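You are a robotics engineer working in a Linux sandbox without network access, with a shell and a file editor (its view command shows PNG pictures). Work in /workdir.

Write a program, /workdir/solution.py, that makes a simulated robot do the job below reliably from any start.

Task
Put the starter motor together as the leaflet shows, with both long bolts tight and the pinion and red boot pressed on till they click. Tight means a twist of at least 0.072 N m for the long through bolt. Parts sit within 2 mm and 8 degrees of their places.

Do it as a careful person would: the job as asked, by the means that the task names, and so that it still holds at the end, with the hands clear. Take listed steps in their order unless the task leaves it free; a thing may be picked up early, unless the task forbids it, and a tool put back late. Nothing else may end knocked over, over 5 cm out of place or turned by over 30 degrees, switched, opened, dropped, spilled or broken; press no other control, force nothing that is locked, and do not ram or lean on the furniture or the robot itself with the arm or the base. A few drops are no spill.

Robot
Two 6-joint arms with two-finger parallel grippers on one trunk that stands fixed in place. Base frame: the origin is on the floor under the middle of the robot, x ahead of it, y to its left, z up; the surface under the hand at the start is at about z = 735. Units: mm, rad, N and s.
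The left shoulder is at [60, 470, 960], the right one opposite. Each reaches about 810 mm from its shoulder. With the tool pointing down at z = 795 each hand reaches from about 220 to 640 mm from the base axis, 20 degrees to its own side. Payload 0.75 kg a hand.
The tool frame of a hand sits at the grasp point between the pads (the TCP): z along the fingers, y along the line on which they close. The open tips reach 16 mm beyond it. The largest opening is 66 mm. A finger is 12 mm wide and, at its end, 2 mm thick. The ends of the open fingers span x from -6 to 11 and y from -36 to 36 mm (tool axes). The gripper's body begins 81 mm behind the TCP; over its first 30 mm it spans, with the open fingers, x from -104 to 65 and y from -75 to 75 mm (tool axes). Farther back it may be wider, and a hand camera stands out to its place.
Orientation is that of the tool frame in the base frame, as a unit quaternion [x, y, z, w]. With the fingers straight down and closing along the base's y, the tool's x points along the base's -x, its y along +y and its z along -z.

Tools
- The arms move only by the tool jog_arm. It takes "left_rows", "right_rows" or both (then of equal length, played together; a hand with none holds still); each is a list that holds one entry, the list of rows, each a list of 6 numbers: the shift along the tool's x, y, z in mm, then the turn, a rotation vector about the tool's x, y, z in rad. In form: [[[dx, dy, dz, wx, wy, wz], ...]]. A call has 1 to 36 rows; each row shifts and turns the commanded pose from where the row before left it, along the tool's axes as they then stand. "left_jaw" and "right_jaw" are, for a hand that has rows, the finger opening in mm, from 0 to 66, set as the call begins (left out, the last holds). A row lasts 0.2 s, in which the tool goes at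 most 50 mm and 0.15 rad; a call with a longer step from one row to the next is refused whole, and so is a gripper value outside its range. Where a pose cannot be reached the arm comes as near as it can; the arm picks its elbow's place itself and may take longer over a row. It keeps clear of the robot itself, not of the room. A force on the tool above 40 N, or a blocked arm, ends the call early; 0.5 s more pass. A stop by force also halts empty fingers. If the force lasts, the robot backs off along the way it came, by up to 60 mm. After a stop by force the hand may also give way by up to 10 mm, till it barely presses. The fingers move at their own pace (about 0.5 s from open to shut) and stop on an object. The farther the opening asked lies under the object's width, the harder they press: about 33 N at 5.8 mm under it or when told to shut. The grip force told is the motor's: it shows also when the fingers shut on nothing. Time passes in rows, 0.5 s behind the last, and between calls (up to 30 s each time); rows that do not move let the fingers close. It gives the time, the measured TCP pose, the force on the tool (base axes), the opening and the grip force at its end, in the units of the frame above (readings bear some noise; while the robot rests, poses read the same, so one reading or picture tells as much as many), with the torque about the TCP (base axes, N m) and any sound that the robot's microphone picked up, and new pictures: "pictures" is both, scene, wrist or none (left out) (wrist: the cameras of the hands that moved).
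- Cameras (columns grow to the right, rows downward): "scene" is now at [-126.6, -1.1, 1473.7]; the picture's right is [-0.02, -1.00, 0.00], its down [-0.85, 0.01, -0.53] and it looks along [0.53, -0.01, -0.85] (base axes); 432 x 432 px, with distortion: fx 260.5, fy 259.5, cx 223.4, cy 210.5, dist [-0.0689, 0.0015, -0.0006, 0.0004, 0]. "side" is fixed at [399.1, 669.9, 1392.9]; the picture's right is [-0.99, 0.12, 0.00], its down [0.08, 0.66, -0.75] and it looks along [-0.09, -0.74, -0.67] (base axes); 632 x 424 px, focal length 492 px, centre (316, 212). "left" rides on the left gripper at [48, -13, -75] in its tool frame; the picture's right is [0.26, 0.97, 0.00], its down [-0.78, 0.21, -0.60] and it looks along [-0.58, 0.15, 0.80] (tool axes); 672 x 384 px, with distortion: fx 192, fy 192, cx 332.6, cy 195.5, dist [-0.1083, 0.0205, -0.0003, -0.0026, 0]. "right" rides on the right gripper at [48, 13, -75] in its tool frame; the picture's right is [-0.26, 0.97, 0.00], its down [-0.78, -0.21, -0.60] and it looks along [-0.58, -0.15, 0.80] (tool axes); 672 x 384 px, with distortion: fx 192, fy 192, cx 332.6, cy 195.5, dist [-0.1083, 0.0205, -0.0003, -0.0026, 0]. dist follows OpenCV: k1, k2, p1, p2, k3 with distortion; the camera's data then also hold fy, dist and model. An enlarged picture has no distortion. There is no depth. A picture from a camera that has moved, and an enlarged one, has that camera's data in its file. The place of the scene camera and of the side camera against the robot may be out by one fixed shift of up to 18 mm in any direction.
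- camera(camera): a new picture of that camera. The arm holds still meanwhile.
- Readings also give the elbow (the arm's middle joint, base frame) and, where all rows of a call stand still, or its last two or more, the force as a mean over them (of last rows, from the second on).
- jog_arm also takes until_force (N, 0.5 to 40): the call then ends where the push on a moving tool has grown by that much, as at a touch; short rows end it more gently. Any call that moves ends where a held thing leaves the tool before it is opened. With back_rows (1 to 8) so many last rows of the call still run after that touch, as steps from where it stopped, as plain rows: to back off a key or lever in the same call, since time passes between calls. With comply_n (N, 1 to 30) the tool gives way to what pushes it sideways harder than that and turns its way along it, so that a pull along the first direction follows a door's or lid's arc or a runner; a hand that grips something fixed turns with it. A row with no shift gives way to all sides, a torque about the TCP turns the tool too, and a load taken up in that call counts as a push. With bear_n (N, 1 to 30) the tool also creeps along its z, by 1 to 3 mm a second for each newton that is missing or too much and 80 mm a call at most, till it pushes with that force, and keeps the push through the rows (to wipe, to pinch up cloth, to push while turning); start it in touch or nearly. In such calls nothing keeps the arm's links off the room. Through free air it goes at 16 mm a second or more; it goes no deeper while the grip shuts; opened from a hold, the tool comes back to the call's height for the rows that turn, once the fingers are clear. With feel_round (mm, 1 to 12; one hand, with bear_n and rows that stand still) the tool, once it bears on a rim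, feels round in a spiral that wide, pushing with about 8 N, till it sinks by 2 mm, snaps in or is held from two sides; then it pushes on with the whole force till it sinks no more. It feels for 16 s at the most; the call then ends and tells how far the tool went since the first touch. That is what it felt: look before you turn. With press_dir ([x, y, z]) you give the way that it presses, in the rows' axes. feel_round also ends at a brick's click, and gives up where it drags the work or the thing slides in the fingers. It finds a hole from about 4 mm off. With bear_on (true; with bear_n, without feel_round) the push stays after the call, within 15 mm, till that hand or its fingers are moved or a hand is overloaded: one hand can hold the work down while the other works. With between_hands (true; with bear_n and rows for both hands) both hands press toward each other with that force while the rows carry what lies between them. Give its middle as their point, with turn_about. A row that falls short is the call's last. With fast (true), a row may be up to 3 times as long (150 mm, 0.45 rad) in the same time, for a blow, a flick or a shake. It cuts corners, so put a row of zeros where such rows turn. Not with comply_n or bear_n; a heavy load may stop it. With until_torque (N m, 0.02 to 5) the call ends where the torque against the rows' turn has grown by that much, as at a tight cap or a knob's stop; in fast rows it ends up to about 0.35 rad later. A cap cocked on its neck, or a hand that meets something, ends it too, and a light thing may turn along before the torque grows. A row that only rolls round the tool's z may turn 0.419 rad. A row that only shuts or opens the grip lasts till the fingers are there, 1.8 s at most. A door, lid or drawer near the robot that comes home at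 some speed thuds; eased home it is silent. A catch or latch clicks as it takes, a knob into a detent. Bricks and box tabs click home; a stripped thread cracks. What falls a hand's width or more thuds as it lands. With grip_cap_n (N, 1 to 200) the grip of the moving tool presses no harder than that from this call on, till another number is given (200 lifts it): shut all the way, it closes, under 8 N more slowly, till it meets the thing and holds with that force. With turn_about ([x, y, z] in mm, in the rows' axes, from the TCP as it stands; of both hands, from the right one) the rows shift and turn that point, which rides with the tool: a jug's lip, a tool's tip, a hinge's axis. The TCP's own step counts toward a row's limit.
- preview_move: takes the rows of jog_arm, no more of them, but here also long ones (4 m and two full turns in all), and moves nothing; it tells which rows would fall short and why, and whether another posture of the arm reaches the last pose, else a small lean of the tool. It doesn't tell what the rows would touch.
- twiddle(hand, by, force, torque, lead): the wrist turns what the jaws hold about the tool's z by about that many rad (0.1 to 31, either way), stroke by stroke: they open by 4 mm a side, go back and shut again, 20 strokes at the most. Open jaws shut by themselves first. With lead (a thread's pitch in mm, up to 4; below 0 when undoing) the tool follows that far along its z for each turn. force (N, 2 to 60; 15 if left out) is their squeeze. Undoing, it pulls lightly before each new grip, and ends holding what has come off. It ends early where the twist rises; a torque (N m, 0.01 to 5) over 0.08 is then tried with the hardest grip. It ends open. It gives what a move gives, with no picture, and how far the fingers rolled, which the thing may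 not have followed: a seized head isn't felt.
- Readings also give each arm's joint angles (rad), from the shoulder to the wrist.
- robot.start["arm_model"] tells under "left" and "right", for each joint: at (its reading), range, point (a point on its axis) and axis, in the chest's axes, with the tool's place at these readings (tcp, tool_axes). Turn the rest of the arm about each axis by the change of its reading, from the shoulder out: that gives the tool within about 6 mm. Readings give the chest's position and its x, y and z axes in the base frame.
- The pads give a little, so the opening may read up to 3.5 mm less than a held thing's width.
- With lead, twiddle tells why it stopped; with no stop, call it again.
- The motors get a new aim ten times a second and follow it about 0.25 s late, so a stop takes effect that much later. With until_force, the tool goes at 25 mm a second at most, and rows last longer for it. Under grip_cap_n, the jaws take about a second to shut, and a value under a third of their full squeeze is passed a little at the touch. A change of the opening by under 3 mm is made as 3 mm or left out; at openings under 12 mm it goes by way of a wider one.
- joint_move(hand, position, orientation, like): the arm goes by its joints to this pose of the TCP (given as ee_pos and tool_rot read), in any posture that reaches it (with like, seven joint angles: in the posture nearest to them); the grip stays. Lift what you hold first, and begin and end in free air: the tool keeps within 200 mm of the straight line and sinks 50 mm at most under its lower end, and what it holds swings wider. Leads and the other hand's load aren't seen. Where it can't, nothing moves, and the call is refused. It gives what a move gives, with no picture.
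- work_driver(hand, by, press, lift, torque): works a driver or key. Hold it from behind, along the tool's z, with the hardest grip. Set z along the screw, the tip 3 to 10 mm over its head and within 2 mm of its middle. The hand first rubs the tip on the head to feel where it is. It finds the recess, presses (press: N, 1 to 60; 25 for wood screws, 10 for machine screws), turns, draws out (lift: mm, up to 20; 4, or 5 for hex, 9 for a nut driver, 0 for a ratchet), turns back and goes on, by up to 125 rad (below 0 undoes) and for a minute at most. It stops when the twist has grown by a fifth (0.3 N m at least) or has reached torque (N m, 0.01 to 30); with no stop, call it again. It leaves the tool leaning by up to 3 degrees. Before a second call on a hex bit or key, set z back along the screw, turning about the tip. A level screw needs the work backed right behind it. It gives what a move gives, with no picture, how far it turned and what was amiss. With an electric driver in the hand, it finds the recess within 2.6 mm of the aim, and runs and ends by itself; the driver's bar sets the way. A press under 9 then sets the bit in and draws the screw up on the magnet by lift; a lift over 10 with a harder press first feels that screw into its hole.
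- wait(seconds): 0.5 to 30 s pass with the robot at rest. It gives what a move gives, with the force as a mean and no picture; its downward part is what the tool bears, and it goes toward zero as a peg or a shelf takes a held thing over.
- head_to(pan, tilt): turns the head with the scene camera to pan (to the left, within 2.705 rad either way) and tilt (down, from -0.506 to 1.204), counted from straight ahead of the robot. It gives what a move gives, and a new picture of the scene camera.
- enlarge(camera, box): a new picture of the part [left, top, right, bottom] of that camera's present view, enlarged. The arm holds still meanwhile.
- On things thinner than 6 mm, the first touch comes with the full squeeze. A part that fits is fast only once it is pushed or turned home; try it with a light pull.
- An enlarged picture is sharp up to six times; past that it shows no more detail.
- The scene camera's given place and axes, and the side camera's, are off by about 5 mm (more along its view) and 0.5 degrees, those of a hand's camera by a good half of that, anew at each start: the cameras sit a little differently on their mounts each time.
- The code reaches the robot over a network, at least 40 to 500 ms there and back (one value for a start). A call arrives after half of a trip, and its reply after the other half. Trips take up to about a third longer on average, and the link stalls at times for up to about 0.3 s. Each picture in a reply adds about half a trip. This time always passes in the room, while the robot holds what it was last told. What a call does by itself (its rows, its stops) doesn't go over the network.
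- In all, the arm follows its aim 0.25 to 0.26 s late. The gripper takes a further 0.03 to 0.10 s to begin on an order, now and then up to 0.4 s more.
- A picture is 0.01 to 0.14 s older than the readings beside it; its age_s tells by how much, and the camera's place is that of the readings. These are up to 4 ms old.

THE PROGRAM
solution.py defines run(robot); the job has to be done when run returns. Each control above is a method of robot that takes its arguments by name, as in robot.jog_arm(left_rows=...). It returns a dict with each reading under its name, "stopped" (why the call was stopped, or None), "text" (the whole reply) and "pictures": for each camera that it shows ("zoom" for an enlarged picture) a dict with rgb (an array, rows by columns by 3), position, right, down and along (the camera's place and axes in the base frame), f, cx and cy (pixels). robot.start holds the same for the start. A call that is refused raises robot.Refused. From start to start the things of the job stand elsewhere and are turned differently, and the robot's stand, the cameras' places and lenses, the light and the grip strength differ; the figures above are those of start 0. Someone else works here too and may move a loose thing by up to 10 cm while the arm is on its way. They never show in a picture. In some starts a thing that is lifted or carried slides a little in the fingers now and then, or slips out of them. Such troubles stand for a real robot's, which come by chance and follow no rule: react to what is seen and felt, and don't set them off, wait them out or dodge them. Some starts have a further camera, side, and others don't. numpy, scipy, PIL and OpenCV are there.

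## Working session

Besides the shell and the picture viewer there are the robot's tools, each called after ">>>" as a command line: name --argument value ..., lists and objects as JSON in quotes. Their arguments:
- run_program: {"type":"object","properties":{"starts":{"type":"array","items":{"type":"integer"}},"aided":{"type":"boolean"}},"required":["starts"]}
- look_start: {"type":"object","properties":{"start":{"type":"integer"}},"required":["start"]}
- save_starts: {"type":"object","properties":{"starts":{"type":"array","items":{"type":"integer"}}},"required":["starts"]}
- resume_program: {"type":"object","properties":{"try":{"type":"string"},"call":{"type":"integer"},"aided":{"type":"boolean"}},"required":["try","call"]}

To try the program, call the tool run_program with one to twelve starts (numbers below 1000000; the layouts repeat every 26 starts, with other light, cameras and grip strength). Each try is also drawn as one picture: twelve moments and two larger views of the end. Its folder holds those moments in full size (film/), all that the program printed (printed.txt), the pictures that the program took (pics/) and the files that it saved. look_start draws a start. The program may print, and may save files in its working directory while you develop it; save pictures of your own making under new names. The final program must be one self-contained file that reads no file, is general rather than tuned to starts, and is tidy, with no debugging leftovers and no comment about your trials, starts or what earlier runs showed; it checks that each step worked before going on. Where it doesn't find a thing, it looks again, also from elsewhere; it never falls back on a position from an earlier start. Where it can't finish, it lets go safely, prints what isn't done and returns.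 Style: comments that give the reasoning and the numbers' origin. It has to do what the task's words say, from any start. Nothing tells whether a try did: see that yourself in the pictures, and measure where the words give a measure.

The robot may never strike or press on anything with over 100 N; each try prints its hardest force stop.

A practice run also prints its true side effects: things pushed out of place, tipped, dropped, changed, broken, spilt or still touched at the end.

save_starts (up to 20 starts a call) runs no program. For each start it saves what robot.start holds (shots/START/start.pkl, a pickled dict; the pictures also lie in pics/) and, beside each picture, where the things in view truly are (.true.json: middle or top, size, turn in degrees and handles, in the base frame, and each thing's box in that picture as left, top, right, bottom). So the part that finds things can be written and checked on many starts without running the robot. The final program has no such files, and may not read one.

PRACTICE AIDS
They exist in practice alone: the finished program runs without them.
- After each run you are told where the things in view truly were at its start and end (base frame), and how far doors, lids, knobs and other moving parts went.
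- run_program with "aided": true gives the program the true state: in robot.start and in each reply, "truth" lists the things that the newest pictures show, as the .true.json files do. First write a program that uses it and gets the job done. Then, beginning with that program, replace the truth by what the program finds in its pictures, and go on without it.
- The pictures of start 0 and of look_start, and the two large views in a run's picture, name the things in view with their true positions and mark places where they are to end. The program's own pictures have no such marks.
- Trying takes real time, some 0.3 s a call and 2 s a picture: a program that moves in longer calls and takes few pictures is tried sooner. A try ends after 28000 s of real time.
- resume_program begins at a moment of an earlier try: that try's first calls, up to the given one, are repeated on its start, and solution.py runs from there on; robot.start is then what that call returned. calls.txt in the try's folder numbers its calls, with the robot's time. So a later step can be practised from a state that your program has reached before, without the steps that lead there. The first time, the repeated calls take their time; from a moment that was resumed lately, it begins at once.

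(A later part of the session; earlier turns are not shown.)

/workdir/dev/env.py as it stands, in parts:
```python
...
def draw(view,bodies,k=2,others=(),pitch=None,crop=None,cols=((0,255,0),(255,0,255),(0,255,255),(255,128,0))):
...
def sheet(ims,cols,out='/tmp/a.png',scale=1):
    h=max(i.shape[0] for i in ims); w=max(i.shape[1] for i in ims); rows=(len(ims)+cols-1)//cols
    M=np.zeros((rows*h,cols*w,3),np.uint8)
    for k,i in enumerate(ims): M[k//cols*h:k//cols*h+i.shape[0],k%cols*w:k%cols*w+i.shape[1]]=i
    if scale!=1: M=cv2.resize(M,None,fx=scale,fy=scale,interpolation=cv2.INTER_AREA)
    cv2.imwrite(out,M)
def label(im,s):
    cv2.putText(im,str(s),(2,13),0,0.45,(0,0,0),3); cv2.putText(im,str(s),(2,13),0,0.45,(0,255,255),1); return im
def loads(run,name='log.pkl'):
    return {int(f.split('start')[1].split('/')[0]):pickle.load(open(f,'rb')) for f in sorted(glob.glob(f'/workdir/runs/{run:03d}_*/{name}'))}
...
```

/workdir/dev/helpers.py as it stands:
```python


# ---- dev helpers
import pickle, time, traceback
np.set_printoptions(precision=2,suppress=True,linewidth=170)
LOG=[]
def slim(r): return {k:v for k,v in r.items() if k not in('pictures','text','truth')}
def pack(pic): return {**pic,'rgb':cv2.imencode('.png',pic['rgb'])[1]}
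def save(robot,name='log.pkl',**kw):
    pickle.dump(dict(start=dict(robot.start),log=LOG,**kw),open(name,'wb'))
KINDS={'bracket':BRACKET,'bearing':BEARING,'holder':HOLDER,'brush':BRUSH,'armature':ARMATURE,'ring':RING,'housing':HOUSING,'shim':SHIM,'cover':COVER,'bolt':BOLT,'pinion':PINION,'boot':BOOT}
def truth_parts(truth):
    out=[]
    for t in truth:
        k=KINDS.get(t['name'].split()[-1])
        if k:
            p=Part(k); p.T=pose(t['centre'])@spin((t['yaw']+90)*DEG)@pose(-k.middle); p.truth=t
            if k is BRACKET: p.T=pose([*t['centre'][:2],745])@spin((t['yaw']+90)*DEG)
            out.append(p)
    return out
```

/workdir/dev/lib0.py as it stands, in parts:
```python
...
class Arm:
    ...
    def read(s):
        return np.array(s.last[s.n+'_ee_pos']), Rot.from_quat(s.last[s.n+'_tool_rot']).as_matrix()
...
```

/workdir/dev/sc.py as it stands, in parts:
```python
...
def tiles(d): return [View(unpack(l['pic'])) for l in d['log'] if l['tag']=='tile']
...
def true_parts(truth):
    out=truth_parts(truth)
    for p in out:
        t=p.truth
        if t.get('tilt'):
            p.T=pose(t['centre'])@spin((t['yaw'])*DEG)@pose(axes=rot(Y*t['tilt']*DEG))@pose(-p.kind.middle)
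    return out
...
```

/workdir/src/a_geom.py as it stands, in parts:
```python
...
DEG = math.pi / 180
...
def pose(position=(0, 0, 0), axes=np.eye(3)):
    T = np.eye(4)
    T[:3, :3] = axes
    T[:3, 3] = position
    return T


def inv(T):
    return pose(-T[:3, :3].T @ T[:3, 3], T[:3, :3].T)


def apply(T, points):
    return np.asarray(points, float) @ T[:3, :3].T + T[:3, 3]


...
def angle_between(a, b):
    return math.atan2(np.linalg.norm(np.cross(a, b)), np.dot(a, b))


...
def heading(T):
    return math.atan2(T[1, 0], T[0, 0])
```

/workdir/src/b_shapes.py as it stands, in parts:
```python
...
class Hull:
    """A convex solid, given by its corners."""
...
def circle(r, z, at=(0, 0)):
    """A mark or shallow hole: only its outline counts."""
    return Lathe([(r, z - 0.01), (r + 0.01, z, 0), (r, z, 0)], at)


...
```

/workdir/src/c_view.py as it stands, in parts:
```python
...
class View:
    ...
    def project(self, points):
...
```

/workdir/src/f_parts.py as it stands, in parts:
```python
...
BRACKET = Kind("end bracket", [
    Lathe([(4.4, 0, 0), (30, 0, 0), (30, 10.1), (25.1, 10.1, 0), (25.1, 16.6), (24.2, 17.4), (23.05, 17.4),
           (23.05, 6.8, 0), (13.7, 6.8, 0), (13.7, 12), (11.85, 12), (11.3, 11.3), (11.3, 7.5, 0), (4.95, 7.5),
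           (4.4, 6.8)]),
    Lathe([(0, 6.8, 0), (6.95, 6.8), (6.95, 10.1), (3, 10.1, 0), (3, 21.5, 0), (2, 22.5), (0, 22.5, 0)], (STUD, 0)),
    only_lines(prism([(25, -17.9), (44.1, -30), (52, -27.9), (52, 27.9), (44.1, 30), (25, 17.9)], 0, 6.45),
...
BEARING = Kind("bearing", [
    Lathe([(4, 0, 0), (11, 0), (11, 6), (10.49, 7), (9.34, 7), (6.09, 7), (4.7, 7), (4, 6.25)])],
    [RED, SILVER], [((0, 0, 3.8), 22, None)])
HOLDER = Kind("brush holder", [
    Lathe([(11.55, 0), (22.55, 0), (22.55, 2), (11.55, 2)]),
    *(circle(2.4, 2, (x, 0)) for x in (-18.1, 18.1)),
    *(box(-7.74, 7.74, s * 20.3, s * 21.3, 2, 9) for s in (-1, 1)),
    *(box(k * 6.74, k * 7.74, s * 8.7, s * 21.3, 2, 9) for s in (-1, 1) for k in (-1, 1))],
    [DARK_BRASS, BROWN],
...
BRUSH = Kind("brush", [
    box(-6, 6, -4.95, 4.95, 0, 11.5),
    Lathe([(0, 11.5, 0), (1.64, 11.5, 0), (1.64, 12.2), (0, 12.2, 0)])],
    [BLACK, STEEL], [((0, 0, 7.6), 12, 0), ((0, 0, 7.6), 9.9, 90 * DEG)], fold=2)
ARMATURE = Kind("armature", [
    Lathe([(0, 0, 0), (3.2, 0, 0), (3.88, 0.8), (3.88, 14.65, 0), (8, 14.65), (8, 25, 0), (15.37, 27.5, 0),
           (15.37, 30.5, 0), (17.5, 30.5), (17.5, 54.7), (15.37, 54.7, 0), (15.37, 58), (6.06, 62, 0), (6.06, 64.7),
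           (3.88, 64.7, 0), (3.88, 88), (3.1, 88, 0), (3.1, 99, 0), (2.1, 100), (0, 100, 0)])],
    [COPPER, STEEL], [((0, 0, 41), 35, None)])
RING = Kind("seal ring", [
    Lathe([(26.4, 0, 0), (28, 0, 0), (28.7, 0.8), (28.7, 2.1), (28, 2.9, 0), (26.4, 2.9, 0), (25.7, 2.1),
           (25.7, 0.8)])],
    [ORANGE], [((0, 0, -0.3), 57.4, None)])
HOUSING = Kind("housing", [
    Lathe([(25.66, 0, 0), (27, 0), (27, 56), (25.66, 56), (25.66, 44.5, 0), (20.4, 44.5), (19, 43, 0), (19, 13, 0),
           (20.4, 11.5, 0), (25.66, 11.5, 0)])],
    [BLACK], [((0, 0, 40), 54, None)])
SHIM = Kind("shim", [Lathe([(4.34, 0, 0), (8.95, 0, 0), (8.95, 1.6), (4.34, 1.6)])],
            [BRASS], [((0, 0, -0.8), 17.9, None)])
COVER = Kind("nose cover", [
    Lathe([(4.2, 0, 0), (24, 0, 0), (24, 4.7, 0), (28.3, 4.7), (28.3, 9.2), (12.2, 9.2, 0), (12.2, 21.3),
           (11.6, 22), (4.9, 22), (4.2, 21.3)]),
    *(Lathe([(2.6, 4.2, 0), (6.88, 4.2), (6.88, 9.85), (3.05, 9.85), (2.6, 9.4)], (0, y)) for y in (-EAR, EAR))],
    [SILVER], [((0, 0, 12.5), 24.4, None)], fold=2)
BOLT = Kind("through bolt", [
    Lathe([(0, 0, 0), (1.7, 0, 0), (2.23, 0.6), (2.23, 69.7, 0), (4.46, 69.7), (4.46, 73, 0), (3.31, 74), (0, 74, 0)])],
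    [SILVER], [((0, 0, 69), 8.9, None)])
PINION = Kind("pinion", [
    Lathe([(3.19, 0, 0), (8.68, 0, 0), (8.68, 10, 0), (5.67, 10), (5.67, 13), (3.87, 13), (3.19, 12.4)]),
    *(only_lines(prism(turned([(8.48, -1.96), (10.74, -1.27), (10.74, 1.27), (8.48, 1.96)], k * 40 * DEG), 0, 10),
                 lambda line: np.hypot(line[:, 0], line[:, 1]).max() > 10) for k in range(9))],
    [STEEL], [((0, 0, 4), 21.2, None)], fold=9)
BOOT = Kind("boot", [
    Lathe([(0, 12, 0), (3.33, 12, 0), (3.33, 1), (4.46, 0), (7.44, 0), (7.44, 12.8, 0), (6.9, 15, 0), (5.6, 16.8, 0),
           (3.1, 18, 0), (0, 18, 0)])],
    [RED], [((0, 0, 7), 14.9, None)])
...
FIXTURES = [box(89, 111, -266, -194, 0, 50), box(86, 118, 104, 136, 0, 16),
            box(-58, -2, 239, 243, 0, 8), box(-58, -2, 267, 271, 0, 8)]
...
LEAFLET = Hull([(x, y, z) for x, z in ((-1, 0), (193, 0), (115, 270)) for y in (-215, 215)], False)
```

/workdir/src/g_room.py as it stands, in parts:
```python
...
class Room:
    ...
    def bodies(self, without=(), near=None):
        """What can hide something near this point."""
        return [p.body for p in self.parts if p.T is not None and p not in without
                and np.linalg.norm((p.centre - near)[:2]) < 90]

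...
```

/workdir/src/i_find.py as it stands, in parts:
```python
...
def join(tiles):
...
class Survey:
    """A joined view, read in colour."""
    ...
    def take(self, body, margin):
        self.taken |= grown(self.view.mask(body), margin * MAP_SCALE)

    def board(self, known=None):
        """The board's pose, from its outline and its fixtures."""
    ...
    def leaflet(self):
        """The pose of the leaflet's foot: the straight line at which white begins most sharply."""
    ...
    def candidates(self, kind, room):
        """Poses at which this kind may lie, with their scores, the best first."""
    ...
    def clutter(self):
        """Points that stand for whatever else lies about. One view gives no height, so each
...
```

>>> run_program --starts '[0,2,4,5,6,8,10,11,12,14,15,17]' --aided true

```text
start 0: the program ran to its end; ended at 16 s after 13 calls; force stops 0; side effects: none; picture: runs/019_start0/film.png
truly, at the start (base frame, mm): starter end bracket middle [412.0, -30.0, 756.0], turned -90.0 degrees; ball bearing middle [355.0, 70.0, 756.0], turned -90.0 degrees; brown brush holder middle [355.0, 145.0, 758.0], turned -90.0 degrees; carbon brush middle [484.0, -100.0, 751.0], turned 160.0 degrees; carbon brush middle [507.0, 285.0, 741.0], turned 46.0 degrees; starter armature middle [515.0, 226.0, 795.0], turned 148.0 degrees; red seal ring middle [355.0, 225.0, 754.0], turned -90.0 degrees; black magnet housing middle [356.0, 310.0, 763.0], turned -54.0 degrees; brass shim middle [355.0, -125.0, 754.0], turned -90.0 degrees; starter nose cover middle [393.0, -205.0, 756.0], turned 12.0 degrees; long through bolt middle [485.0, -235.0, 782.0], turned -90.0 degrees; long through bolt middle [485.0, -285.0, 782.0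], turned -90.0 degrees; steel pinion middle [557.0, 29.0, 741.0], turned 46.0 degrees; red terminal boot middle [323.0, 73.0, 752.0], turned -171.0 degrees; starter parts board middle [385.0, -30.0, 765.0], turned -90.0 degrees; green cross screwdriver middle [280.0, -180.0, 760.0], turned -90.0 degrees
truly, at the end (base frame, mm): starter end bracket middle [412.0, -30.0, 756.0], turned -90.0 degrees; ball bearing middle [355.0, 70.0, 756.0], turned -90.0 degrees; brown brush holder middle [355.0, 145.0, 758.0], turned -90.0 degrees; carbon brush middle [484.0, -100.0, 751.0], turned 160.0 degrees; carbon brush middle [507.0, 285.0, 741.0], turned 46.0 degrees; starter armature middle [515.0, 226.0, 795.0], turned 148.0 degrees; red seal ring middle [355.0, 225.0, 754.0], turned -90.0 degrees; black magnet housing middle [356.0, 310.0, 763.0], turned -54.0 degrees; brass shim middle [355.0, -125.0, 754.0], turned -90.0 degrees; starter nose cover middle [393.0, -205.0, 756.0], turned 12.0 degrees; long through bolt middle [485.0, -235.0, 782.0], turned -90.0 degrees; long through bolt middle [485.0, -285.0, 782.0], turned -90.0 degrees; steel pinion middle [557.0, 29.0, 741.0], turned 46.0 degrees; red terminal boot middle [323.0, 73.0, 752.0], turned -171.0 degrees; yellow patch lead middle [514.0, -515.0, 737.0]; orange work shirt middle [589.0, 495.0, 781.0], its own corners (two of the hem, then the upper outer ends) [[549.0, 535.0, 737.0], [483.0, 460.0, 737.0], [605.0, 435.0, 736.0], [513.0, 601.0, 736.0]], the middle of its top edge [590.0, 497.0, 737.0], 12% lying open
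8

start 2: the program ran to its end; ended at 13 s after 13 calls; force stops 0; side effects: none; picture: runs/019_start2/film.png
truly, at the start (base frame, mm): starter end bracket middle [412.0, 20.0, 756.0], turned -90.0 degrees; ball bearing middle [355.0, 120.0, 756.0], turned -90.0 degrees; brown brush holder middle [355.0, 195.0, 758.0], turned -90.0 degrees; carbon brush middle [554.0, -65.0, 741.0], turned 45.0 degrees; carbon brush middle [314.0, 347.0, 741.0], turned -153.0 degrees; starter armature middle [477.0, 304.0, 795.0], turned 65.0 degrees; red seal ring middle [355.0, 275.0, 754.0], turned -90.0 degrees; black magnet housing middle [437.0, 206.0, 773.0], turned 78.0 degrees; brass shim middle [355.0, -75.0, 754.0], turned -90.0 degrees; starter nose cover middle [365.0, -150.0, 756.0], turned -90.0 degrees; long through bolt middle [485.0, -185.0, 782.0], turned -90.0 degrees; long through bolt middle [485.0, -235.0, 782.0], turned -90.0 degrees; steel pinion middle [458.0, -67.0, 751.0], turned -17.0 degrees; red terminal boot middle [442.0, -120.0, 752.0], turned -167.0 degrees; green cross screwdriver middle [280.0, -130.0, 760.0], turned -90.0 degrees; starter parts board middle [385.0, 20.0, 765.0], turned -90.0 degrees
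truly, at the end (base frame, mm): starter end bracket middle [412.0, 20.0, 756.0], turned -90.0 degrees; ball bearing middle [355.0, 120.0, 756.0], turned -90.0 degrees; brown brush holder middle [355.0, 195.0, 758.0], turned -90.0 degrees; carbon brush middle [554.0, -65.0, 741.0], turned 45.0 degrees; carbon brush middle [314.0, 347.0, 741.0], turned -153.0 degrees; starter armature middle [477.0, 304.0, 795.0], turned 65.0 degrees; red seal ring middle [355.0, 275.0, 754.0], turned -90.0 degrees; black magnet housing middle [437.0, 206.0, 773.0], turned 78.0 degrees; brass shim middle [355.0, -75.0, 754.0], turned -90.0 degrees; starter nose cover middle [365.0, -150.0, 756.0], turned -90.0 degrees; long through bolt middle [485.0, -185.0, 782.0], turned -90.0 degrees; long through bolt middle [485.0, -235.0, 782.0], turned -90.0 degrees; steel pinion middle [458.0, -67.0, 751.0], turned -17.0 degrees; red terminal boot middle [442.0, -120.0, 752.0], turned -167.0 degrees; yellow patch lead middle [514.0, -465.0, 737.0]; red patch lead middle [514.0, -595.0, 737.0]
8

start 4: the program ran to its end; ended at 15 s after 13 calls; force stops 0; side effects: none; picture: runs/019_start4/film.png
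truly, at the start (base frame, mm): starter end bracket middle [406.0, -43.0, 756.0], turned -91.0 degrees; ball bearing middle [351.0, 58.0, 756.0], turned -91.0 degrees; brown brush holder middle [353.0, 133.0, 758.0], turned -91.0 degrees; carbon brush middle [448.0, -167.0, 751.0], turned 155.0 degrees; carbon brush middle [468.0, 117.0, 751.0], turned -44.0 degrees; starter armature middle [538.0, 180.0, 785.0], turned 175.0 degrees; red seal ring middle [354.0, 213.0, 754.0], turned -91.0 degrees; black magnet housing middle [434.0, 218.0, 773.0], turned 35.0 degrees; brass shim middle [347.0, -137.0, 754.0], turned -91.0 degrees; starter nose cover middle [356.0, -212.0, 756.0], turned -91.0 degrees; long through bolt middle [475.0, -249.0, 782.0], turned -91.0 degrees; long through bolt middle [474.0, -299.0, 782.0], turned -91.0 degrees; steel pinion middle [548.0, -15.0, 741.0], turned -95.0 degrees; red terminal boot middle [487.0, -50.0, 752.0], turned -61.0 degrees; yellow patch lead middle [514.0, -515.0, 737.0]; green cross screwdriver middle [271.0, -190.0, 760.0], turned -91.0 degrees
truly, at the end (base frame, mm): starter end bracket middle [406.0, -43.0, 756.0], turned -91.0 degrees; ball bearing middle [351.0, 58.0, 756.0], turned -91.0 degrees; brown brush holder middle [353.0, 133.0, 758.0], turned -91.0 degrees; carbon brush middle [448.0, -167.0, 751.0], turned 155.0 degrees; carbon brush middle [468.0, 117.0, 751.0], turned -44.0 degrees; starter armature middle [538.0, 180.0, 785.0], turned 175.0 degrees; red seal ring middle [354.0, 213.0, 754.0], turned -91.0 degrees; black magnet housing middle [434.0, 218.0, 773.0], turned 35.0 degrees; brass shim middle [347.0, -137.0, 754.0], turned -91.0 degrees; starter nose cover middle [356.0, -212.0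, 756.0], turned -91.0 degrees; long through bolt middle [475.0, -249.0, 782.0], turned -91.0 degrees; long through bolt middle [474.0, -299.0, 782.0], turned -91.0 degrees; steel pinion middle [548.0, -15.0, 741.0], turned -95.0 degrees; red terminal boot middle [487.0, -50.0, 752.0], turned -61.0 degrees; yellow patch lead middle [514.0, -515.0, 737.0]; orange work shirt middle [589.0, 495.0, 781.0], its own corners (two of the hem, then the upper outer ends) [[549.0, 535.0, 737.0], [483.0, 460.0, 737.0], [605.0, 435.0, 736.0], [513.0, 601.0, 736.0]], the middle of its top edge [590.0, 497.0, 737.0], 12% lying open
8

start 5: the program ran to its end; ended at 15 s after 13 calls; force stops 0; side effects: none; picture: runs/019_start5/film.png
truly, at the start (base frame, mm): starter end bracket middle [412.0, -130.0, 756.0], turned -90.0 degrees; ball bearing middle [355.0, -30.0, 756.0], turned -90.0 degrees; brown brush holder middle [355.0, 45.0, 758.0], turned -90.0 degrees; carbon brush middle [427.0, -208.0, 751.0], turned 75.0 degrees; carbon brush middle [449.0, 87.0, 751.0], turned 150.0 degrees; starter armature middle [425.0, 19.0, 795.0], turned 61.0 degrees; red seal ring middle [355.0, 125.0, 754.0], turned -90.0 degrees; black magnet housing middle [334.0, 203.0, 763.0], turned 122.0 degrees; brass shim middle [355.0, -225.0, 754.0], turned -90.0 degrees; starter nose cover middle [382.0, -318.0, 756.0], turned 88.0 degrees; long through bolt middle [485.0, -335.0, 782.0], turned -90.0 degrees; long through bolt middle [485.0, -385.0, 782.0], turned -90.0 degrees; steel pinion middle [505.0, -175.0, 751.0], turned -45.0 degrees; red terminal boot middle [441.0, -300.0, 753.0], turned 158.0 degrees; green cross screwdriver middle [280.0, -280.0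, 760.0], turned -90.0 degrees; starter parts board middle [385.0, -130.0, 765.0], turned -90.0 degrees
truly, at the end (base frame, mm): starter end bracket middle [412.0, -130.0, 756.0], turned -90.0 degrees; ball bearing middle [355.0, -30.0, 756.0], turned -90.0 degrees; brown brush holder middle [355.0, 45.0, 758.0], turned -90.0 degrees; carbon brush middle [427.0, -208.0, 751.0], turned 75.0 degrees; carbon brush middle [449.0, 87.0, 751.0], turned 150.0 degrees; starter armature middle [425.0, 19.0, 795.0], turned 61.0 degrees; red seal ring middle [355.0, 125.0, 754.0], turned -90.0 degrees; black magnet housing middle [334.0, 203.0, 763.0], turned 122.0 degrees; brass shim middle [355.0, -225.0, 754.0], turned -90.0 degrees; starter nose cover middle [382.0, -318.0, 756.0], turned 88.0 degrees; long through bolt middle [485.0, -335.0, 782.0], turned -90.0 degrees; long through bolt middle [485.0, -385.0, 782.0], turned -90.0 degrees; steel pinion middle [505.0, -175.0, 751.0], turned -45.0 degrees; red terminal boot middle [441.0, -300.0, 753.0], turned 158.0 degrees; yellow patch lead middle [514.0, -615.0, 737.0]; green cross screwdriver middle [280.0, -280.0, 760.0], turned -90.0 degrees
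8

start 6: the program ran to its end; ended at 14 s after 13 calls; force stops 0; side effects: none; picture: runs/019_start6/film.png
truly, at the start (base frame, mm): starter end bracket middle [446.0, 15.0, 756.0], turned -88.0 degrees; ball bearing middle [387.0, 114.0, 756.0], turned -88.0 degrees; brown brush holder middle [384.0, 189.0, 758.0], turned -88.0 degrees; carbon brush middle [551.0, -57.0, 751.0], turned -139.0 degrees; carbon brush middle [432.0, 351.0, 741.0], turned 48.0 degrees; starter armature middle [462.0, 160.0, 795.0], turned 20.0 degrees; red seal ring middle [382.0, 269.0, 754.0], turned -88.0 degrees; black magnet housing middle [543.0, 272.0, 773.0], turned 84.0 degrees; brass shim middle [392.0, -81.0, 754.0], turned -88.0 degrees; starter nose cover middle [430.0, -164.0, 756.0], turned 167.0 degrees; long through bolt middle [525.0, -188.0, 782.0], turned -88.0 degrees; long through bolt middle [527.0, -238.0, 782.0], turned -88.0 degrees; steel pinion middle [610.0, -163.0, 741.0], turned 78.0 degrees; red terminal boot middle [373.0, -8.0, 752.0], turned -106.0 degrees; green cross screwdriver middle [319.0, -138.0, 760.0], turned -88.0 degrees; starter parts board middle [419.0, 14.0, 765.0], turned -88.0 degrees
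truly, at the end (base frame, mm): starter end bracket middle [446.0, 15.0, 756.0], turned -88.0 degrees; ball bearing middle [387.0, 114.0, 756.0], turned -88.0 degrees; brown brush holder middle [384.0, 189.0, 758.0], turned -88.0 degrees; carbon brush middle [551.0, -57.0, 751.0], turned -139.0 degrees; carbon brush middle [432.0, 351.0, 741.0], turned 48.0 degrees; starter armature middle [462.0, 160.0, 795.0], turned 20.0 degrees; red seal ring middle [382.0, 269.0, 754.0], turned -88.0 degrees; black magnet housing middle [543.0, 272.0, 773.0], turned 84.0 degrees; brass shim middle [392.0, -81.0, 754.0], turned -88.0 degrees; starter nose cover middle [430.0, -164.0, 756.0], turned 167.0 degrees; long through bolt middle [525.0, -188.0, 782.0], turned -88.0 degrees; long through bolt middle [527.0, -238.0, 782.0], turned -88.0 degrees; steel pinion middle [610.0, -163.0, 741.0], turned 78.0 degrees; red terminal boot middle [373.0, -8.0, 752.0], turned -106.0 degrees; yellow patch lead middle [564.0, -465.0, 737.0]; red patch lead middle [564.0, -595.0, 737.0]
8

start 8: the program ran to its end; ended at 14 s after 13 calls; force stops 0; side effects: none; picture: runs/019_start8/film.png
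truly, at the start (base frame, mm): starter end bracket middle [443.0, 16.0, 756.0], turned -89.0 degrees; ball bearing middle [385.0, 115.0, 756.0], turned -89.0 degrees; brown brush holder middle [384.0, 190.0, 758.0], turned -89.0 degrees; carbon brush middle [591.0, -50.0, 741.0], turned 66.0 degrees; carbon brush middle [572.0, 283.0, 740.0], turned -13.0 degrees; starter armature middle [510.0, 210.0, 762.0], turned 176.0 degrees; red seal ring middle [382.0, 270.0, 754.0], turned -89.0 degrees; black magnet housing middle [421.0, 366.0, 763.0], turned -45.0 degrees; brass shim middle [388.0, -80.0, 754.0], turned -89.0 degrees; starter nose cover middle [399.0, -155.0, 756.0], turned -89.0 degrees; long through bolt middle [520.0, -188.0, 782.0], turned -89.0 degrees; long through bolt middle [521.0, -238.0, 782.0], turned -89.0 degrees; steel pinion middle [498.0, -54.0, 751.0], turned 176.0 degrees; red terminal boot middle [577.0, 9.0, 742.0], turned -6.0 degrees; green cross screwdriver middle [314.0, -136.0, 760.0], turned -89.0 degrees; starter parts board middle [416.0, 16.0, 765.0], turned -89.0 degrees
truly, at the end (base frame, mm): starter end bracket middle [443.0, 16.0, 756.0], turned -89.0 degrees; ball bearing middle [385.0, 115.0, 756.0], turned -89.0 degrees; brown brush holder middle [384.0, 190.0, 758.0], turned -89.0 degrees; carbon brush middle [591.0, -50.0, 741.0], turned 66.0 degrees; carbon brush middle [572.0, 283.0, 740.0], turned -13.0 degrees; starter armature middle [510.0, 210.0, 762.0], turned 176.0 degrees; red seal ring middle [382.0, 270.0, 754.0], turned -89.0 degrees; black magnet housing middle [421.0, 366.0, 763.0], turned -45.0 degrees; brass shim middle [388.0, -80.0, 754.0], turned -89.0 degrees; starter nose cover middle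 [399.0, -155.0, 756.0], turned -89.0 degrees; long through bolt middle [520.0, -188.0, 782.0], turned -89.0 degrees; long through bolt middle [521.0, -238.0, 782.0], turned -89.0 degrees; steel pinion middle [498.0, -54.0, 751.0], turned 176.0 degrees; red terminal boot middle [577.0, 9.0, 742.0], turned -6.0 degrees; yellow patch lead middle [564.0, -465.0, 737.0]; red patch lead middle [564.0, -595.0, 737.0]
8

start 10: the program ran to its end; ended at 18 s after 13 calls; force stops 0; side effects: none; picture: runs/019_start10/film.png
truly, at the start (base frame, mm): starter end bracket middle [347.0, -68.0, 756.0], turned -89.0 degrees; ball bearing middle [288.0, 31.0, 756.0], turned -89.0 degrees; brown brush holder middle [287.0, 106.0, 758.0], turned -89.0 degrees; carbon brush middle [416.0, -149.0, 751.0], turned -143.0 degrees; carbon brush middle [408.0, 201.0, 751.0], turned 95.0 degrees; starter armature middle [481.0, 150.0, 785.0], turned -89.0 degrees; red seal ring middle [285.0, 186.0, 754.0], turned -89.0 degrees; black magnet housing middle [357.0, 183.0, 773.0], turned 8.0 degrees; brass shim middle [292.0, -164.0, 754.0], turned -89.0 degrees; starter nose cover middle [367.0, -213.0, 756.0], turned 89.0 degrees; long through bolt middle [424.0, -271.0, 782.0], turned -89.0 degrees; long through bolt middle [425.0, -321.0, 782.0], turned -89.0 degrees; steel pinion middle [473.0, -45.0, 747.0], turned -71.0 degrees; red terminal boot middle [464.0, -97.0, 752.0], turned -96.0 degrees; green cross screwdriver middle [218.0, -220.0, 760.0], turned -89.0 degrees; starter parts board middle [320.0, -68.0, 765.0], turned -89.0 degrees
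truly, at the end (base frame, mm): starter end bracket middle [347.0, -68.0, 756.0], turned -89.0 degrees; ball bearing middle [288.0, 31.0, 756.0], turned -89.0 degrees; brown brush holder middle [287.0, 106.0, 758.0], turned -89.0 degrees; carbon brush middle [416.0, -149.0, 751.0], turned -143.0 degrees; carbon brush middle [408.0, 201.0, 751.0], turned 95.0 degrees; starter armature middle [481.0, 150.0, 785.0], turned -89.0 degrees; red seal ring middle [285.0, 186.0, 754.0], turned -89.0 degrees; black magnet housing middle [357.0, 183.0, 773.0], turned 8.0 degrees; brass shim middle [292.0, -164.0, 754.0], turned -89.0 degrees; starter nose cover middle [367.0, -213.0, 756.0], turned 89.0 degrees; long through bolt middle [424.0, -271.0, 782.0], turned -89.0 degrees; long through bolt middle [425.0, -321.0, 782.0], turned -89.0 degrees; steel pinion middle [473.0, -45.0, 747.0], turned -71.0 degrees; red terminal boot middle [464.0, -97.0, 752.0], turned -96.0 degrees; yellow patch lead middle [464.0, -515.0, 737.0]; orange work shirt middle [539.0, 495.0, 781.0], its own corners (two of the hem, then the upper outer ends) [[499.0, 535.0, 737.0], [433.0, 460.0, 737.0], [555.0, 435.0, 736.0], [463.0, 601.0, 736.0]], the middle of its top edge [540.0, 497.0, 737.0], 12% lying open
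8

start 11: the program ran to its end; ended at 12 s after 13 calls; force stops 0; side effects: none; picture: runs/019_start11/film.png
truly, at the start (base frame, mm): starter end bracket middle [362.0, 70.0, 756.0], turned -90.0 degrees; ball bearing middle [305.0, 170.0, 756.0], turned -90.0 degrees; brown brush holder middle [305.0, 245.0, 758.0], turned -90.0 degrees; carbon brush middle [336.0, -52.0, 751.0], turned 51.0 degrees; carbon brush middle [495.0, 262.0, 741.0], turned -175.0 degrees; starter armature middle [502.0, 192.0, 785.0], turned -164.0 degrees; red seal ring middle [305.0, 325.0, 754.0], turned -90.0 degrees; black magnet housing middle [434.0, 343.0, 773.0], turned 103.0 degrees; brass shim middle [305.0, -25.0, 754.0], turned -90.0 degrees; starter nose cover middle [341.0, -110.0, 756.0], turned 10.0 degrees; long through bolt middle [435.0, -135.0, 782.0], turned -90.0 degrees; long through bolt middle [435.0, -185.0, 782.0], turned -90.0 degrees; steel pinion middle [500.0, 132.0, 741.0], turned -86.0 degrees; red terminal boot middle [495.0, 40.0, 742.0], turned 5.0 degrees; green cross screwdriver middle [230.0, -80.0, 760.0], turned -90.0 degrees; starter parts board middle [335.0, 70.0, 765.0], turned -90.0 degrees
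truly, at the end (base frame, mm): starter end bracket middle [362.0, 70.0, 756.0], turned -90.0 degrees; ball bearing middle [305.0, 170.0, 756.0], turned -90.0 degrees; brown brush holder middle [305.0, 245.0, 758.0], turned -90.0 degrees; carbon brush middle [336.0, -52.0, 751.0], turned 51.0 degrees; carbon brush middle [495.0, 262.0, 741.0], turned -175.0 degrees; starter armature middle [502.0, 192.0, 785.0], turned -164.0 degrees; red seal ring middle [305.0, 325.0, 754.0], turned -90.0 degrees; black magnet housing middle [434.0, 343.0, 773.0], turned 103.0 degrees; brass shim middle [305.0, -25.0, 754.0], turned -90.0 degrees; starter nose cover middle [341.0, -110.0, 756.0], turned 10.0 degrees; long through bolt middle [435.0, -135.0, 782.0], turned -90.0 degrees; long through bolt middle [435.0, -185.0, 782.0], turned -90.0 degrees; steel pinion middle [500.0, 132.0, 741.0], turned -86.0 degrees; red terminal boot middle [495.0, 40.0, 742.0], turned 5.0 degrees; red patch lead middle [464.0, -545.0, 737.0]; yellow patch lead middle [464.0, -415.0, 737.0]
8

start 12: the program ran to its end; ended at 16 s after 13 calls; force stops 0; side effects: none; picture: runs/019_start12/film.png
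truly, at the start (base frame, mm): starter end bracket middle [412.0, 20.0, 756.0], turned -90.0 degrees; ball bearing middle [355.0, 120.0, 756.0], turned -90.0 degrees; brown brush holder middle [355.0, 195.0, 758.0], turned -90.0 degrees; carbon brush middle [495.0, 17.0, 751.0], turned 27.0 degrees; carbon brush middle [545.0, 283.0, 741.0], turned 29.0 degrees; starter armature middle [494.0, 198.0, 795.0], turned -127.0 degrees; red seal ring middle [355.0, 275.0, 754.0], turned -90.0 degrees; black magnet housing middle [457.0, 293.0, 773.0], turned 104.0 degrees; brass shim middle [355.0, -75.0, 754.0], turned -90.0 degrees; starter nose cover middle [365.0, -150.0, 756.0], turned -90.0 degrees; long through bolt middle [485.0, -185.0, 782.0], turned -90.0 degrees; long through bolt middle [485.0, -235.0, 782.0], turned -90.0 degrees; steel pinion middle [425.0, -155.0, 751.0], turned -118.0 degrees; red terminal boot middle [564.0, -117.0, 742.0], turned 29.0 degrees; green cross screwdriver middle [280.0, -130.0, 760.0], turned -90.0 degrees; starter parts board middle [385.0, 20.0, 765.0], turned -90.0 degrees
truly, at the end (base frame, mm): starter end bracket middle [412.0, 20.0, 756.0], turned -90.0 degrees; ball bearing middle [355.0, 120.0, 756.0], turned -90.0 degrees; brown brush holder middle [355.0, 195.0, 758.0], turned -90.0 degrees; carbon brush middle [495.0, 17.0, 751.0], turned 27.0 degrees; carbon brush middle [545.0, 283.0, 741.0], turned 29.0 degrees; starter armature middle [494.0, 198.0, 795.0], turned -127.0 degrees; red seal ring middle [355.0, 275.0, 754.0], turned -90.0 degrees; black magnet housing middle [457.0, 293.0, 773.0], turned 104.0 degrees; brass shim middle [355.0, -75.0, 754.0], turned -90.0 degrees; starter nose cover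 middle [365.0, -150.0, 756.0], turned -90.0 degrees; long through bolt middle [485.0, -185.0, 782.0], turned -90.0 degrees; long through bolt middle [485.0, -235.0, 782.0], turned -90.0 degrees; steel pinion middle [425.0, -155.0, 751.0], turned -118.0 degrees; red terminal boot middle [564.0, -117.0, 742.0], turned 29.0 degrees; yellow patch lead middle [514.0, -465.0, 737.0]; red patch lead middle [514.0, -595.0, 737.0]
8

start 14: the program ran to its end; ended at 15 s after 13 calls; force stops 0; side effects: none; picture: runs/019_start14/film.png
truly, at the start (base frame, mm): starter end bracket middle [417.0, -40.0, 756.0], turned -89.0 degrees; ball bearing middle [357.0, 59.0, 756.0], turned -89.0 degrees; brown brush holder middle [356.0, 134.0, 758.0], turned -89.0 degrees; carbon brush middle [454.0, -102.0, 751.0], turned -176.0 degrees; carbon brush middle [418.0, 293.0, 741.0], turned 131.0 degrees; starter armature middle [534.0, 221.0, 785.0], turned -29.0 degrees; red seal ring middle [354.0, 214.0, 754.0], turned -89.0 degrees; black magnet housing middle [437.0, 130.0, 773.0], turned 83.0 degrees; brass shim middle [362.0, -136.0, 754.0], turned -89.0 degrees; starter nose cover middle [374.0, -211.0, 756.0], turned -89.0 degrees; long through bolt middle [495.0, -243.0, 782.0], turned -89.0 degrees; long through bolt middle [496.0, -293.0, 782.0], turned -89.0 degrees; steel pinion middle [418.0, 50.0, 751.0], turned -65.0 degrees; red terminal boot middle [510.0, -38.0, 752.0], turned -76.0 degrees; green cross screwdriver middle [288.0, -193.0, 760.0], turned -89.0 degrees; starter parts board middle [390.0, -41.0, 765.0], turned -89.0 degrees
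truly, at the end (base frame, mm): starter end bracket middle [417.0, -40.0, 756.0], turned -89.0 degrees; ball bearing middle [357.0, 59.0, 756.0], turned -89.0 degrees; brown brush holder middle [356.0, 134.0, 758.0], turned -89.0 degrees; carbon brush middle [454.0, -102.0, 751.0], turned -176.0 degrees; carbon brush middle [418.0, 293.0, 741.0], turned 131.0 degrees; starter armature middle [534.0, 221.0, 785.0], turned -29.0 degrees; red seal ring middle [354.0, 214.0, 754.0], turned -89.0 degrees; black magnet housing middle [437.0, 130.0, 773.0], turned 83.0 degrees; brass shim middle [362.0, -136.0, 754.0], turned -89.0 degrees; starter nose cover middle [374.0, -211.0, 756.0], turned -89.0 degrees; long through bolt middle [495.0, -243.0, 782.0], turned -89.0 degrees; long through bolt middle [496.0, -293.0, 782.0], turned -89.0 degrees; steel pinion middle [418.0, 50.0, 751.0], turned -65.0 degrees; red terminal boot middle [510.0, -38.0, 752.0], turned -76.0 degrees; yellow patch lead middle [514.0, -515.0, 737.0]; orange work shirt middle [589.0, 495.0, 781.0], its own corners (two of the hem, then the upper outer ends) [[549.0, 535.0, 737.0], [483.0, 460.0, 737.0], [605.0, 435.0, 736.0], [513.0, 601.0, 736.0]], the middle of its top edge [590.0, 497.0, 737.0], 12% lying open
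8

start 15: the program ran to its end; ended at 12 s after 13 calls; force stops 0; side effects: none; picture: runs/019_start15/film.png
truly, at the start (base frame, mm): starter end bracket middle [362.0, 70.0, 756.0], turned -90.0 degrees; ball bearing middle [305.0, 170.0, 756.0], turned -90.0 degrees; brown brush holder middle [305.0, 245.0, 758.0], turned -90.0 degrees; carbon brush middle [398.0, 135.0, 751.0], turned 144.0 degrees; carbon brush middle [401.0, 217.0, 751.0], turned -34.0 degrees; starter armature middle [466.0, 237.0, 795.0], turned 84.0 degrees; red seal ring middle [305.0, 325.0, 754.0], turned -90.0 degrees; black magnet housing middle [439.0, 331.0, 773.0], turned -105.0 degrees; brass shim middle [305.0, -25.0, 754.0], turned -90.0 degrees; starter nose cover middle [351.0, -119.0, 756.0], turned -24.0 degrees; long through bolt middle [435.0, -135.0, 782.0], turned -90.0 degrees; long through bolt middle [435.0, -185.0, 782.0], turned -90.0 degrees; steel pinion middle [497.0, -105.0, 741.0], turned 110.0 degrees; red terminal boot middle [475.0, 56.0, 752.0], turned -168.0 degrees; green cross screwdriver middle [230.0, -80.0, 760.0], turned -90.0 degrees; starter parts board middle [335.0, 70.0, 765.0], turned -90.0 degrees
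truly, at the end (base frame, mm): starter end bracket middle [362.0, 70.0, 756.0], turned -90.0 degrees; ball bearing middle [305.0, 170.0, 756.0], turned -90.0 degrees; brown brush holder middle [305.0, 245.0, 758.0], turned -90.0 degrees; carbon brush middle [398.0, 135.0, 751.0], turned 144.0 degrees; carbon brush middle [401.0, 217.0, 751.0], turned -34.0 degrees; starter armature middle [466.0, 237.0, 795.0], turned 84.0 degrees; red seal ring middle [305.0, 325.0, 754.0], turned -90.0 degrees; black magnet housing middle [439.0, 331.0, 773.0], turned -105.0 degrees; brass shim middle [305.0, -25.0, 754.0], turned -90.0 degrees; starter nose cover middle [351.0, -119.0, 756.0], turned -24.0 degrees; long through bolt middle [435.0, -135.0, 782.0], turned -90.0 degrees; long through bolt middle [435.0, -185.0, 782.0], turned -90.0 degrees; steel pinion middle [497.0, -105.0, 741.0], turned 110.0 degrees; red terminal boot middle [475.0, 56.0, 752.0], turned -168.0 degrees; red patch lead middle [464.0, -545.0, 737.0]; yellow patch lead middle [464.0, -415.0, 737.0]
8

start 17: the program ran to its end; ended at 15 s after 13 calls; force stops 0; side effects: none; picture: runs/019_start17/film.png
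truly, at the start (base frame, mm): starter end bracket middle [412.0, -30.0, 756.0], turned -90.0 degrees; ball bearing middle [355.0, 70.0, 756.0], turned -90.0 degrees; brown brush holder middle [355.0, 145.0, 758.0], turned -90.0 degrees; carbon brush middle [439.0, -91.0, 751.0], turned 120.0 degrees; carbon brush middle [465.0, 175.0, 751.0], turned 176.0 degrees; starter armature middle [464.0, 136.0, 795.0], turned 0.0 degrees; red seal ring middle [355.0, 225.0, 754.0], turned -90.0 degrees; black magnet housing middle [372.0, 316.0, 763.0], turned -146.0 degrees; brass shim middle [355.0, -125.0, 754.0], turned -90.0 degrees; starter nose cover middle [365.0, -200.0, 756.0], turned -90.0 degrees; long through bolt middle [485.0, -235.0, 782.0], turned -90.0 degrees; long through bolt middle [485.0, -285.0, 782.0], turned -90.0 degrees; steel pinion middle [539.0, -139.0, 747.0], turned 124.0 degrees; red terminal boot middle [455.0, -157.0, 752.0], turned 126.0 degrees; green cross screwdriver middle [280.0, -180.0, 760.0], turned -90.0 degrees; starter parts board middle [385.0, -30.0, 765.0], turned -90.0 degrees
truly, at the end (base frame, mm): starter end bracket middle [412.0, -30.0, 756.0], turned -90.0 degrees; ball bearing middle [355.0, 70.0, 756.0], turned -90.0 degrees; brown brush holder middle [355.0, 145.0, 758.0], turned -90.0 degrees; carbon brush middle [439.0, -91.0, 751.0], turned 120.0 degrees; carbon brush middle [465.0, 175.0, 751.0], turned 176.0 degrees; starter armature middle [464.0, 136.0, 795.0], turned 0.0 degrees; red seal ring middle [355.0, 225.0, 754.0], turned -90.0 degrees; black magnet housing middle [372.0, 316.0, 763.0], turned -146.0 degrees; brass shim middle [355.0, -125.0, 754.0], turned -90.0 degrees; starter nose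 cover middle [365.0, -200.0, 756.0], turned -90.0 degrees; long through bolt middle [485.0, -235.0, 782.0], turned -90.0 degrees; long through bolt middle [485.0, -285.0, 782.0], turned -90.0 degrees; steel pinion middle [539.0, -139.0, 747.0], turned 124.0 degrees; red terminal boot middle [455.0, -157.0, 752.0], turned 126.0 degrees; yellow patch lead middle [514.0, -515.0, 737.0]; orange work shirt middle [589.0, 495.0, 781.0], its own corners (two of the hem, then the upper outer ends) [[549.0, 535.0, 737.0], [483.0, 461.0, 737.0], [605.0, 435.0, 736.0], [513.0, 602.0, 736.0]], the middle of its top edge [590.0, 497.0, 737.0], 12% lying open
8
```

```bash
cd /workdir
cat > dev/f1.py <<'E'
exec(open('/workdir/dev/sc.py').read())
R=loads(18); R.update(loads(16)); R.update(loads(19)); ims=[]
ORDER=[BRACKET,COVER,HOUSING,ARMATURE,BOOT,RING,HOLDER,BEARING,SHIM,BOLT,BOLT,PINION,BRUSH,BRUSH]
for s in map(int,sys.argv[1:]):
    t0=time.time()
    v=join(tiles(R[s])); S=Survey(v); P=true_parts(R[s]['truth']); room=Room()
    T,sh=S.board(); tb=P[0].T@pose([-27,0,0]); v.T=tb@inv(T)@v.T; room.board=tb
    L=S.leaflet(); print(s,'b%.2f'%sh,'L',L[:2,3].round(),round(heading(L)/DEG),end=' | ')
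    room.walls.append(Hull(apply(L,LEAFLET.corners),False)); bodies=[]
    for k in ORDER:
        C=S.candidates(k,room)
        if not C: print(k.name,'NONE',end=' '); continue
        sc,sh,T=C[0]; d,p=min(((np.linalg.norm(apply(T,k.middle)-p.centre),p) for p in P if p.kind is k),key=lambda a:a[0])
        nx=[c[0] for c in C if np.linalg.norm(c[2][:3,3]-T[:3,3])>25]+[0]
        tilt=abs(angle_between(T[:3,2],Z)/DEG-p.truth['tilt'])
        if d>5 or tilt>12 or sc<.1 or (nx[0]>.6*sc and k not in(BOLT,BRUSH)): print('%s %.2f/%.2f next %.2f d%.0f t%.0f;'%(k.name.split()[-1][:5],sc,sh,nx[0],d,tilt),end=' ')
        S.take((k.solids,T),2); bodies.append((k.solids,T))
    S.take((FIXTURES,tb),4); S.take(([LEAFLET],L),6)
    for b in bodies: S.take(b,5)
    c=S.clutter(); im=draw(v,bodies,1)
    for u in v.project(c*[1,1,0]+[0,0,745]).astype(int): cv2.circle(im,tuple(u),1,(0,0,255),-1)
    ims.append(label(im,s)); print('%.0fs'%(time.time()-t0),len(c))
if len(ims)<=6: sheet(ims,2,scale=.5)
E
(python3 dev/f1.py 0 1 2 3 4 5 6 7 8 9 > /tmp/o1 2>&1 &  python3 dev/f1.py 10 11 12 13 14 15 17 18 20 >/tmp/o2 2>&1; wait); cat /tmp/o1 /tmp/o2
```

```text
0 b0.61 L [609. -72.] -4 | 19s 7041
1 b0.56 L [553. -84.] -7 | 16s 13956
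2 b0.56 L [599.  84.] -4 | 15s 4078
3 b0.58 L [ 554. -104.] 10 | brush 0.27/0.61 next 0.13 d1 t177; 16s 11076
4 b0.60 L [ 619. -122.] -12 | pinio 0.12/0.21 next 0.09 d568 t91; 22s 6589
5 b0.60 L [ 605. -185.] -12 | housi 0.15/0.43 next 0.05 d5 t98; brush 0.36/0.70 next 0.35 d1 t86; 16s 13237
6 b0.59 L [ 663. -112.] -6 | housi 0.26/0.47 next 0.05 d5 t3; beari 0.08/0.63 next 0.00 d2 t1; 17s 4162
7 b0.55 L [544. -69.] -2 | housi 0.26/0.47 next 0.11 d9 t100; pinio 0.19/0.29 next 0.12 d661 t32; 14s 10661
8 b0.62 L [650. 161.] 12 | beari 0.07/0.64 next 0.01 d1 t0; 20s 3912
9 b0.60 L [598. -17.] 2 | housi 0.33/0.52 next 0.23 d2 t0; brush 0.34/0.58 next 0.33 d635 t66; 17s 7024
10 b0.58 L [572. -68.] 7 | armat 0.11/0.56 next 0.08 d1 t0; beari 0.10/0.65 next 0.00 d2 t1; pinio 0.11/0.30 next 0.08 d14 t55; brush 0.16/0.29 next 0.08 d401 t93; 16s 5455
11 b0.55 L [584. 111.] -6 | boot 0.40/0.75 next 0.20 d2 t87; bolt 0.12/0.29 next 0.04 d5 t6; brush 0.17/0.32 next 0.14 d526 t91; 16s 2155
12 b0.58 L [627. 113.] -2 | 17s 2896
13 b0.60 L [656. -45.] -3 | beari 0.08/0.62 next 0.01 d1 t1; 15s 13309
14 b0.63 L [619. -49.] 6 | housi 0.21/0.53 next 0.08 d5 t103; armat 0.05/0.28 next 0.04 d304 t88; brush 0.29/0.57 next 0.23 d4 t98; 22s 5656
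15 b0.54 L [583.   1.] 12 | housi 0.26/0.47 next 0.12 d3 t99; armat 0.16/0.56 next 0.10 d0 t0; pinio 0.25/0.44 next 0.06 d14 t3; brush 0.20/0.40 next 0.16 d251 t174; brush 0.16/0.37 next 0.16 d560 t94; 17s 2084
17 b0.62 L [612. -55.] 0 | 18s 6089
18 b0.59 L [614.  36.] -2 | brush 0.16/0.36 next 0.15 d252 t174; 20s 5598
20 b0.59 L [590. -47.] -7 | armat 0.06/0.21 next 0.05 d284 t3; pinio 0.24/0.54 next 0.16 d1 t3; 15s 9733
```

```bash
cd /workdir; sed -i 's/^    for u in v.project(c.*$/    im=im[:620,130:1400].copy()/; s/scale=.5/scale=.6/' dev/f1.py; rm -f /tmp/a.png; python3 dev/f1.py 4 11 14 15 18 10 >/dev/null
```

```text
(no output)
```

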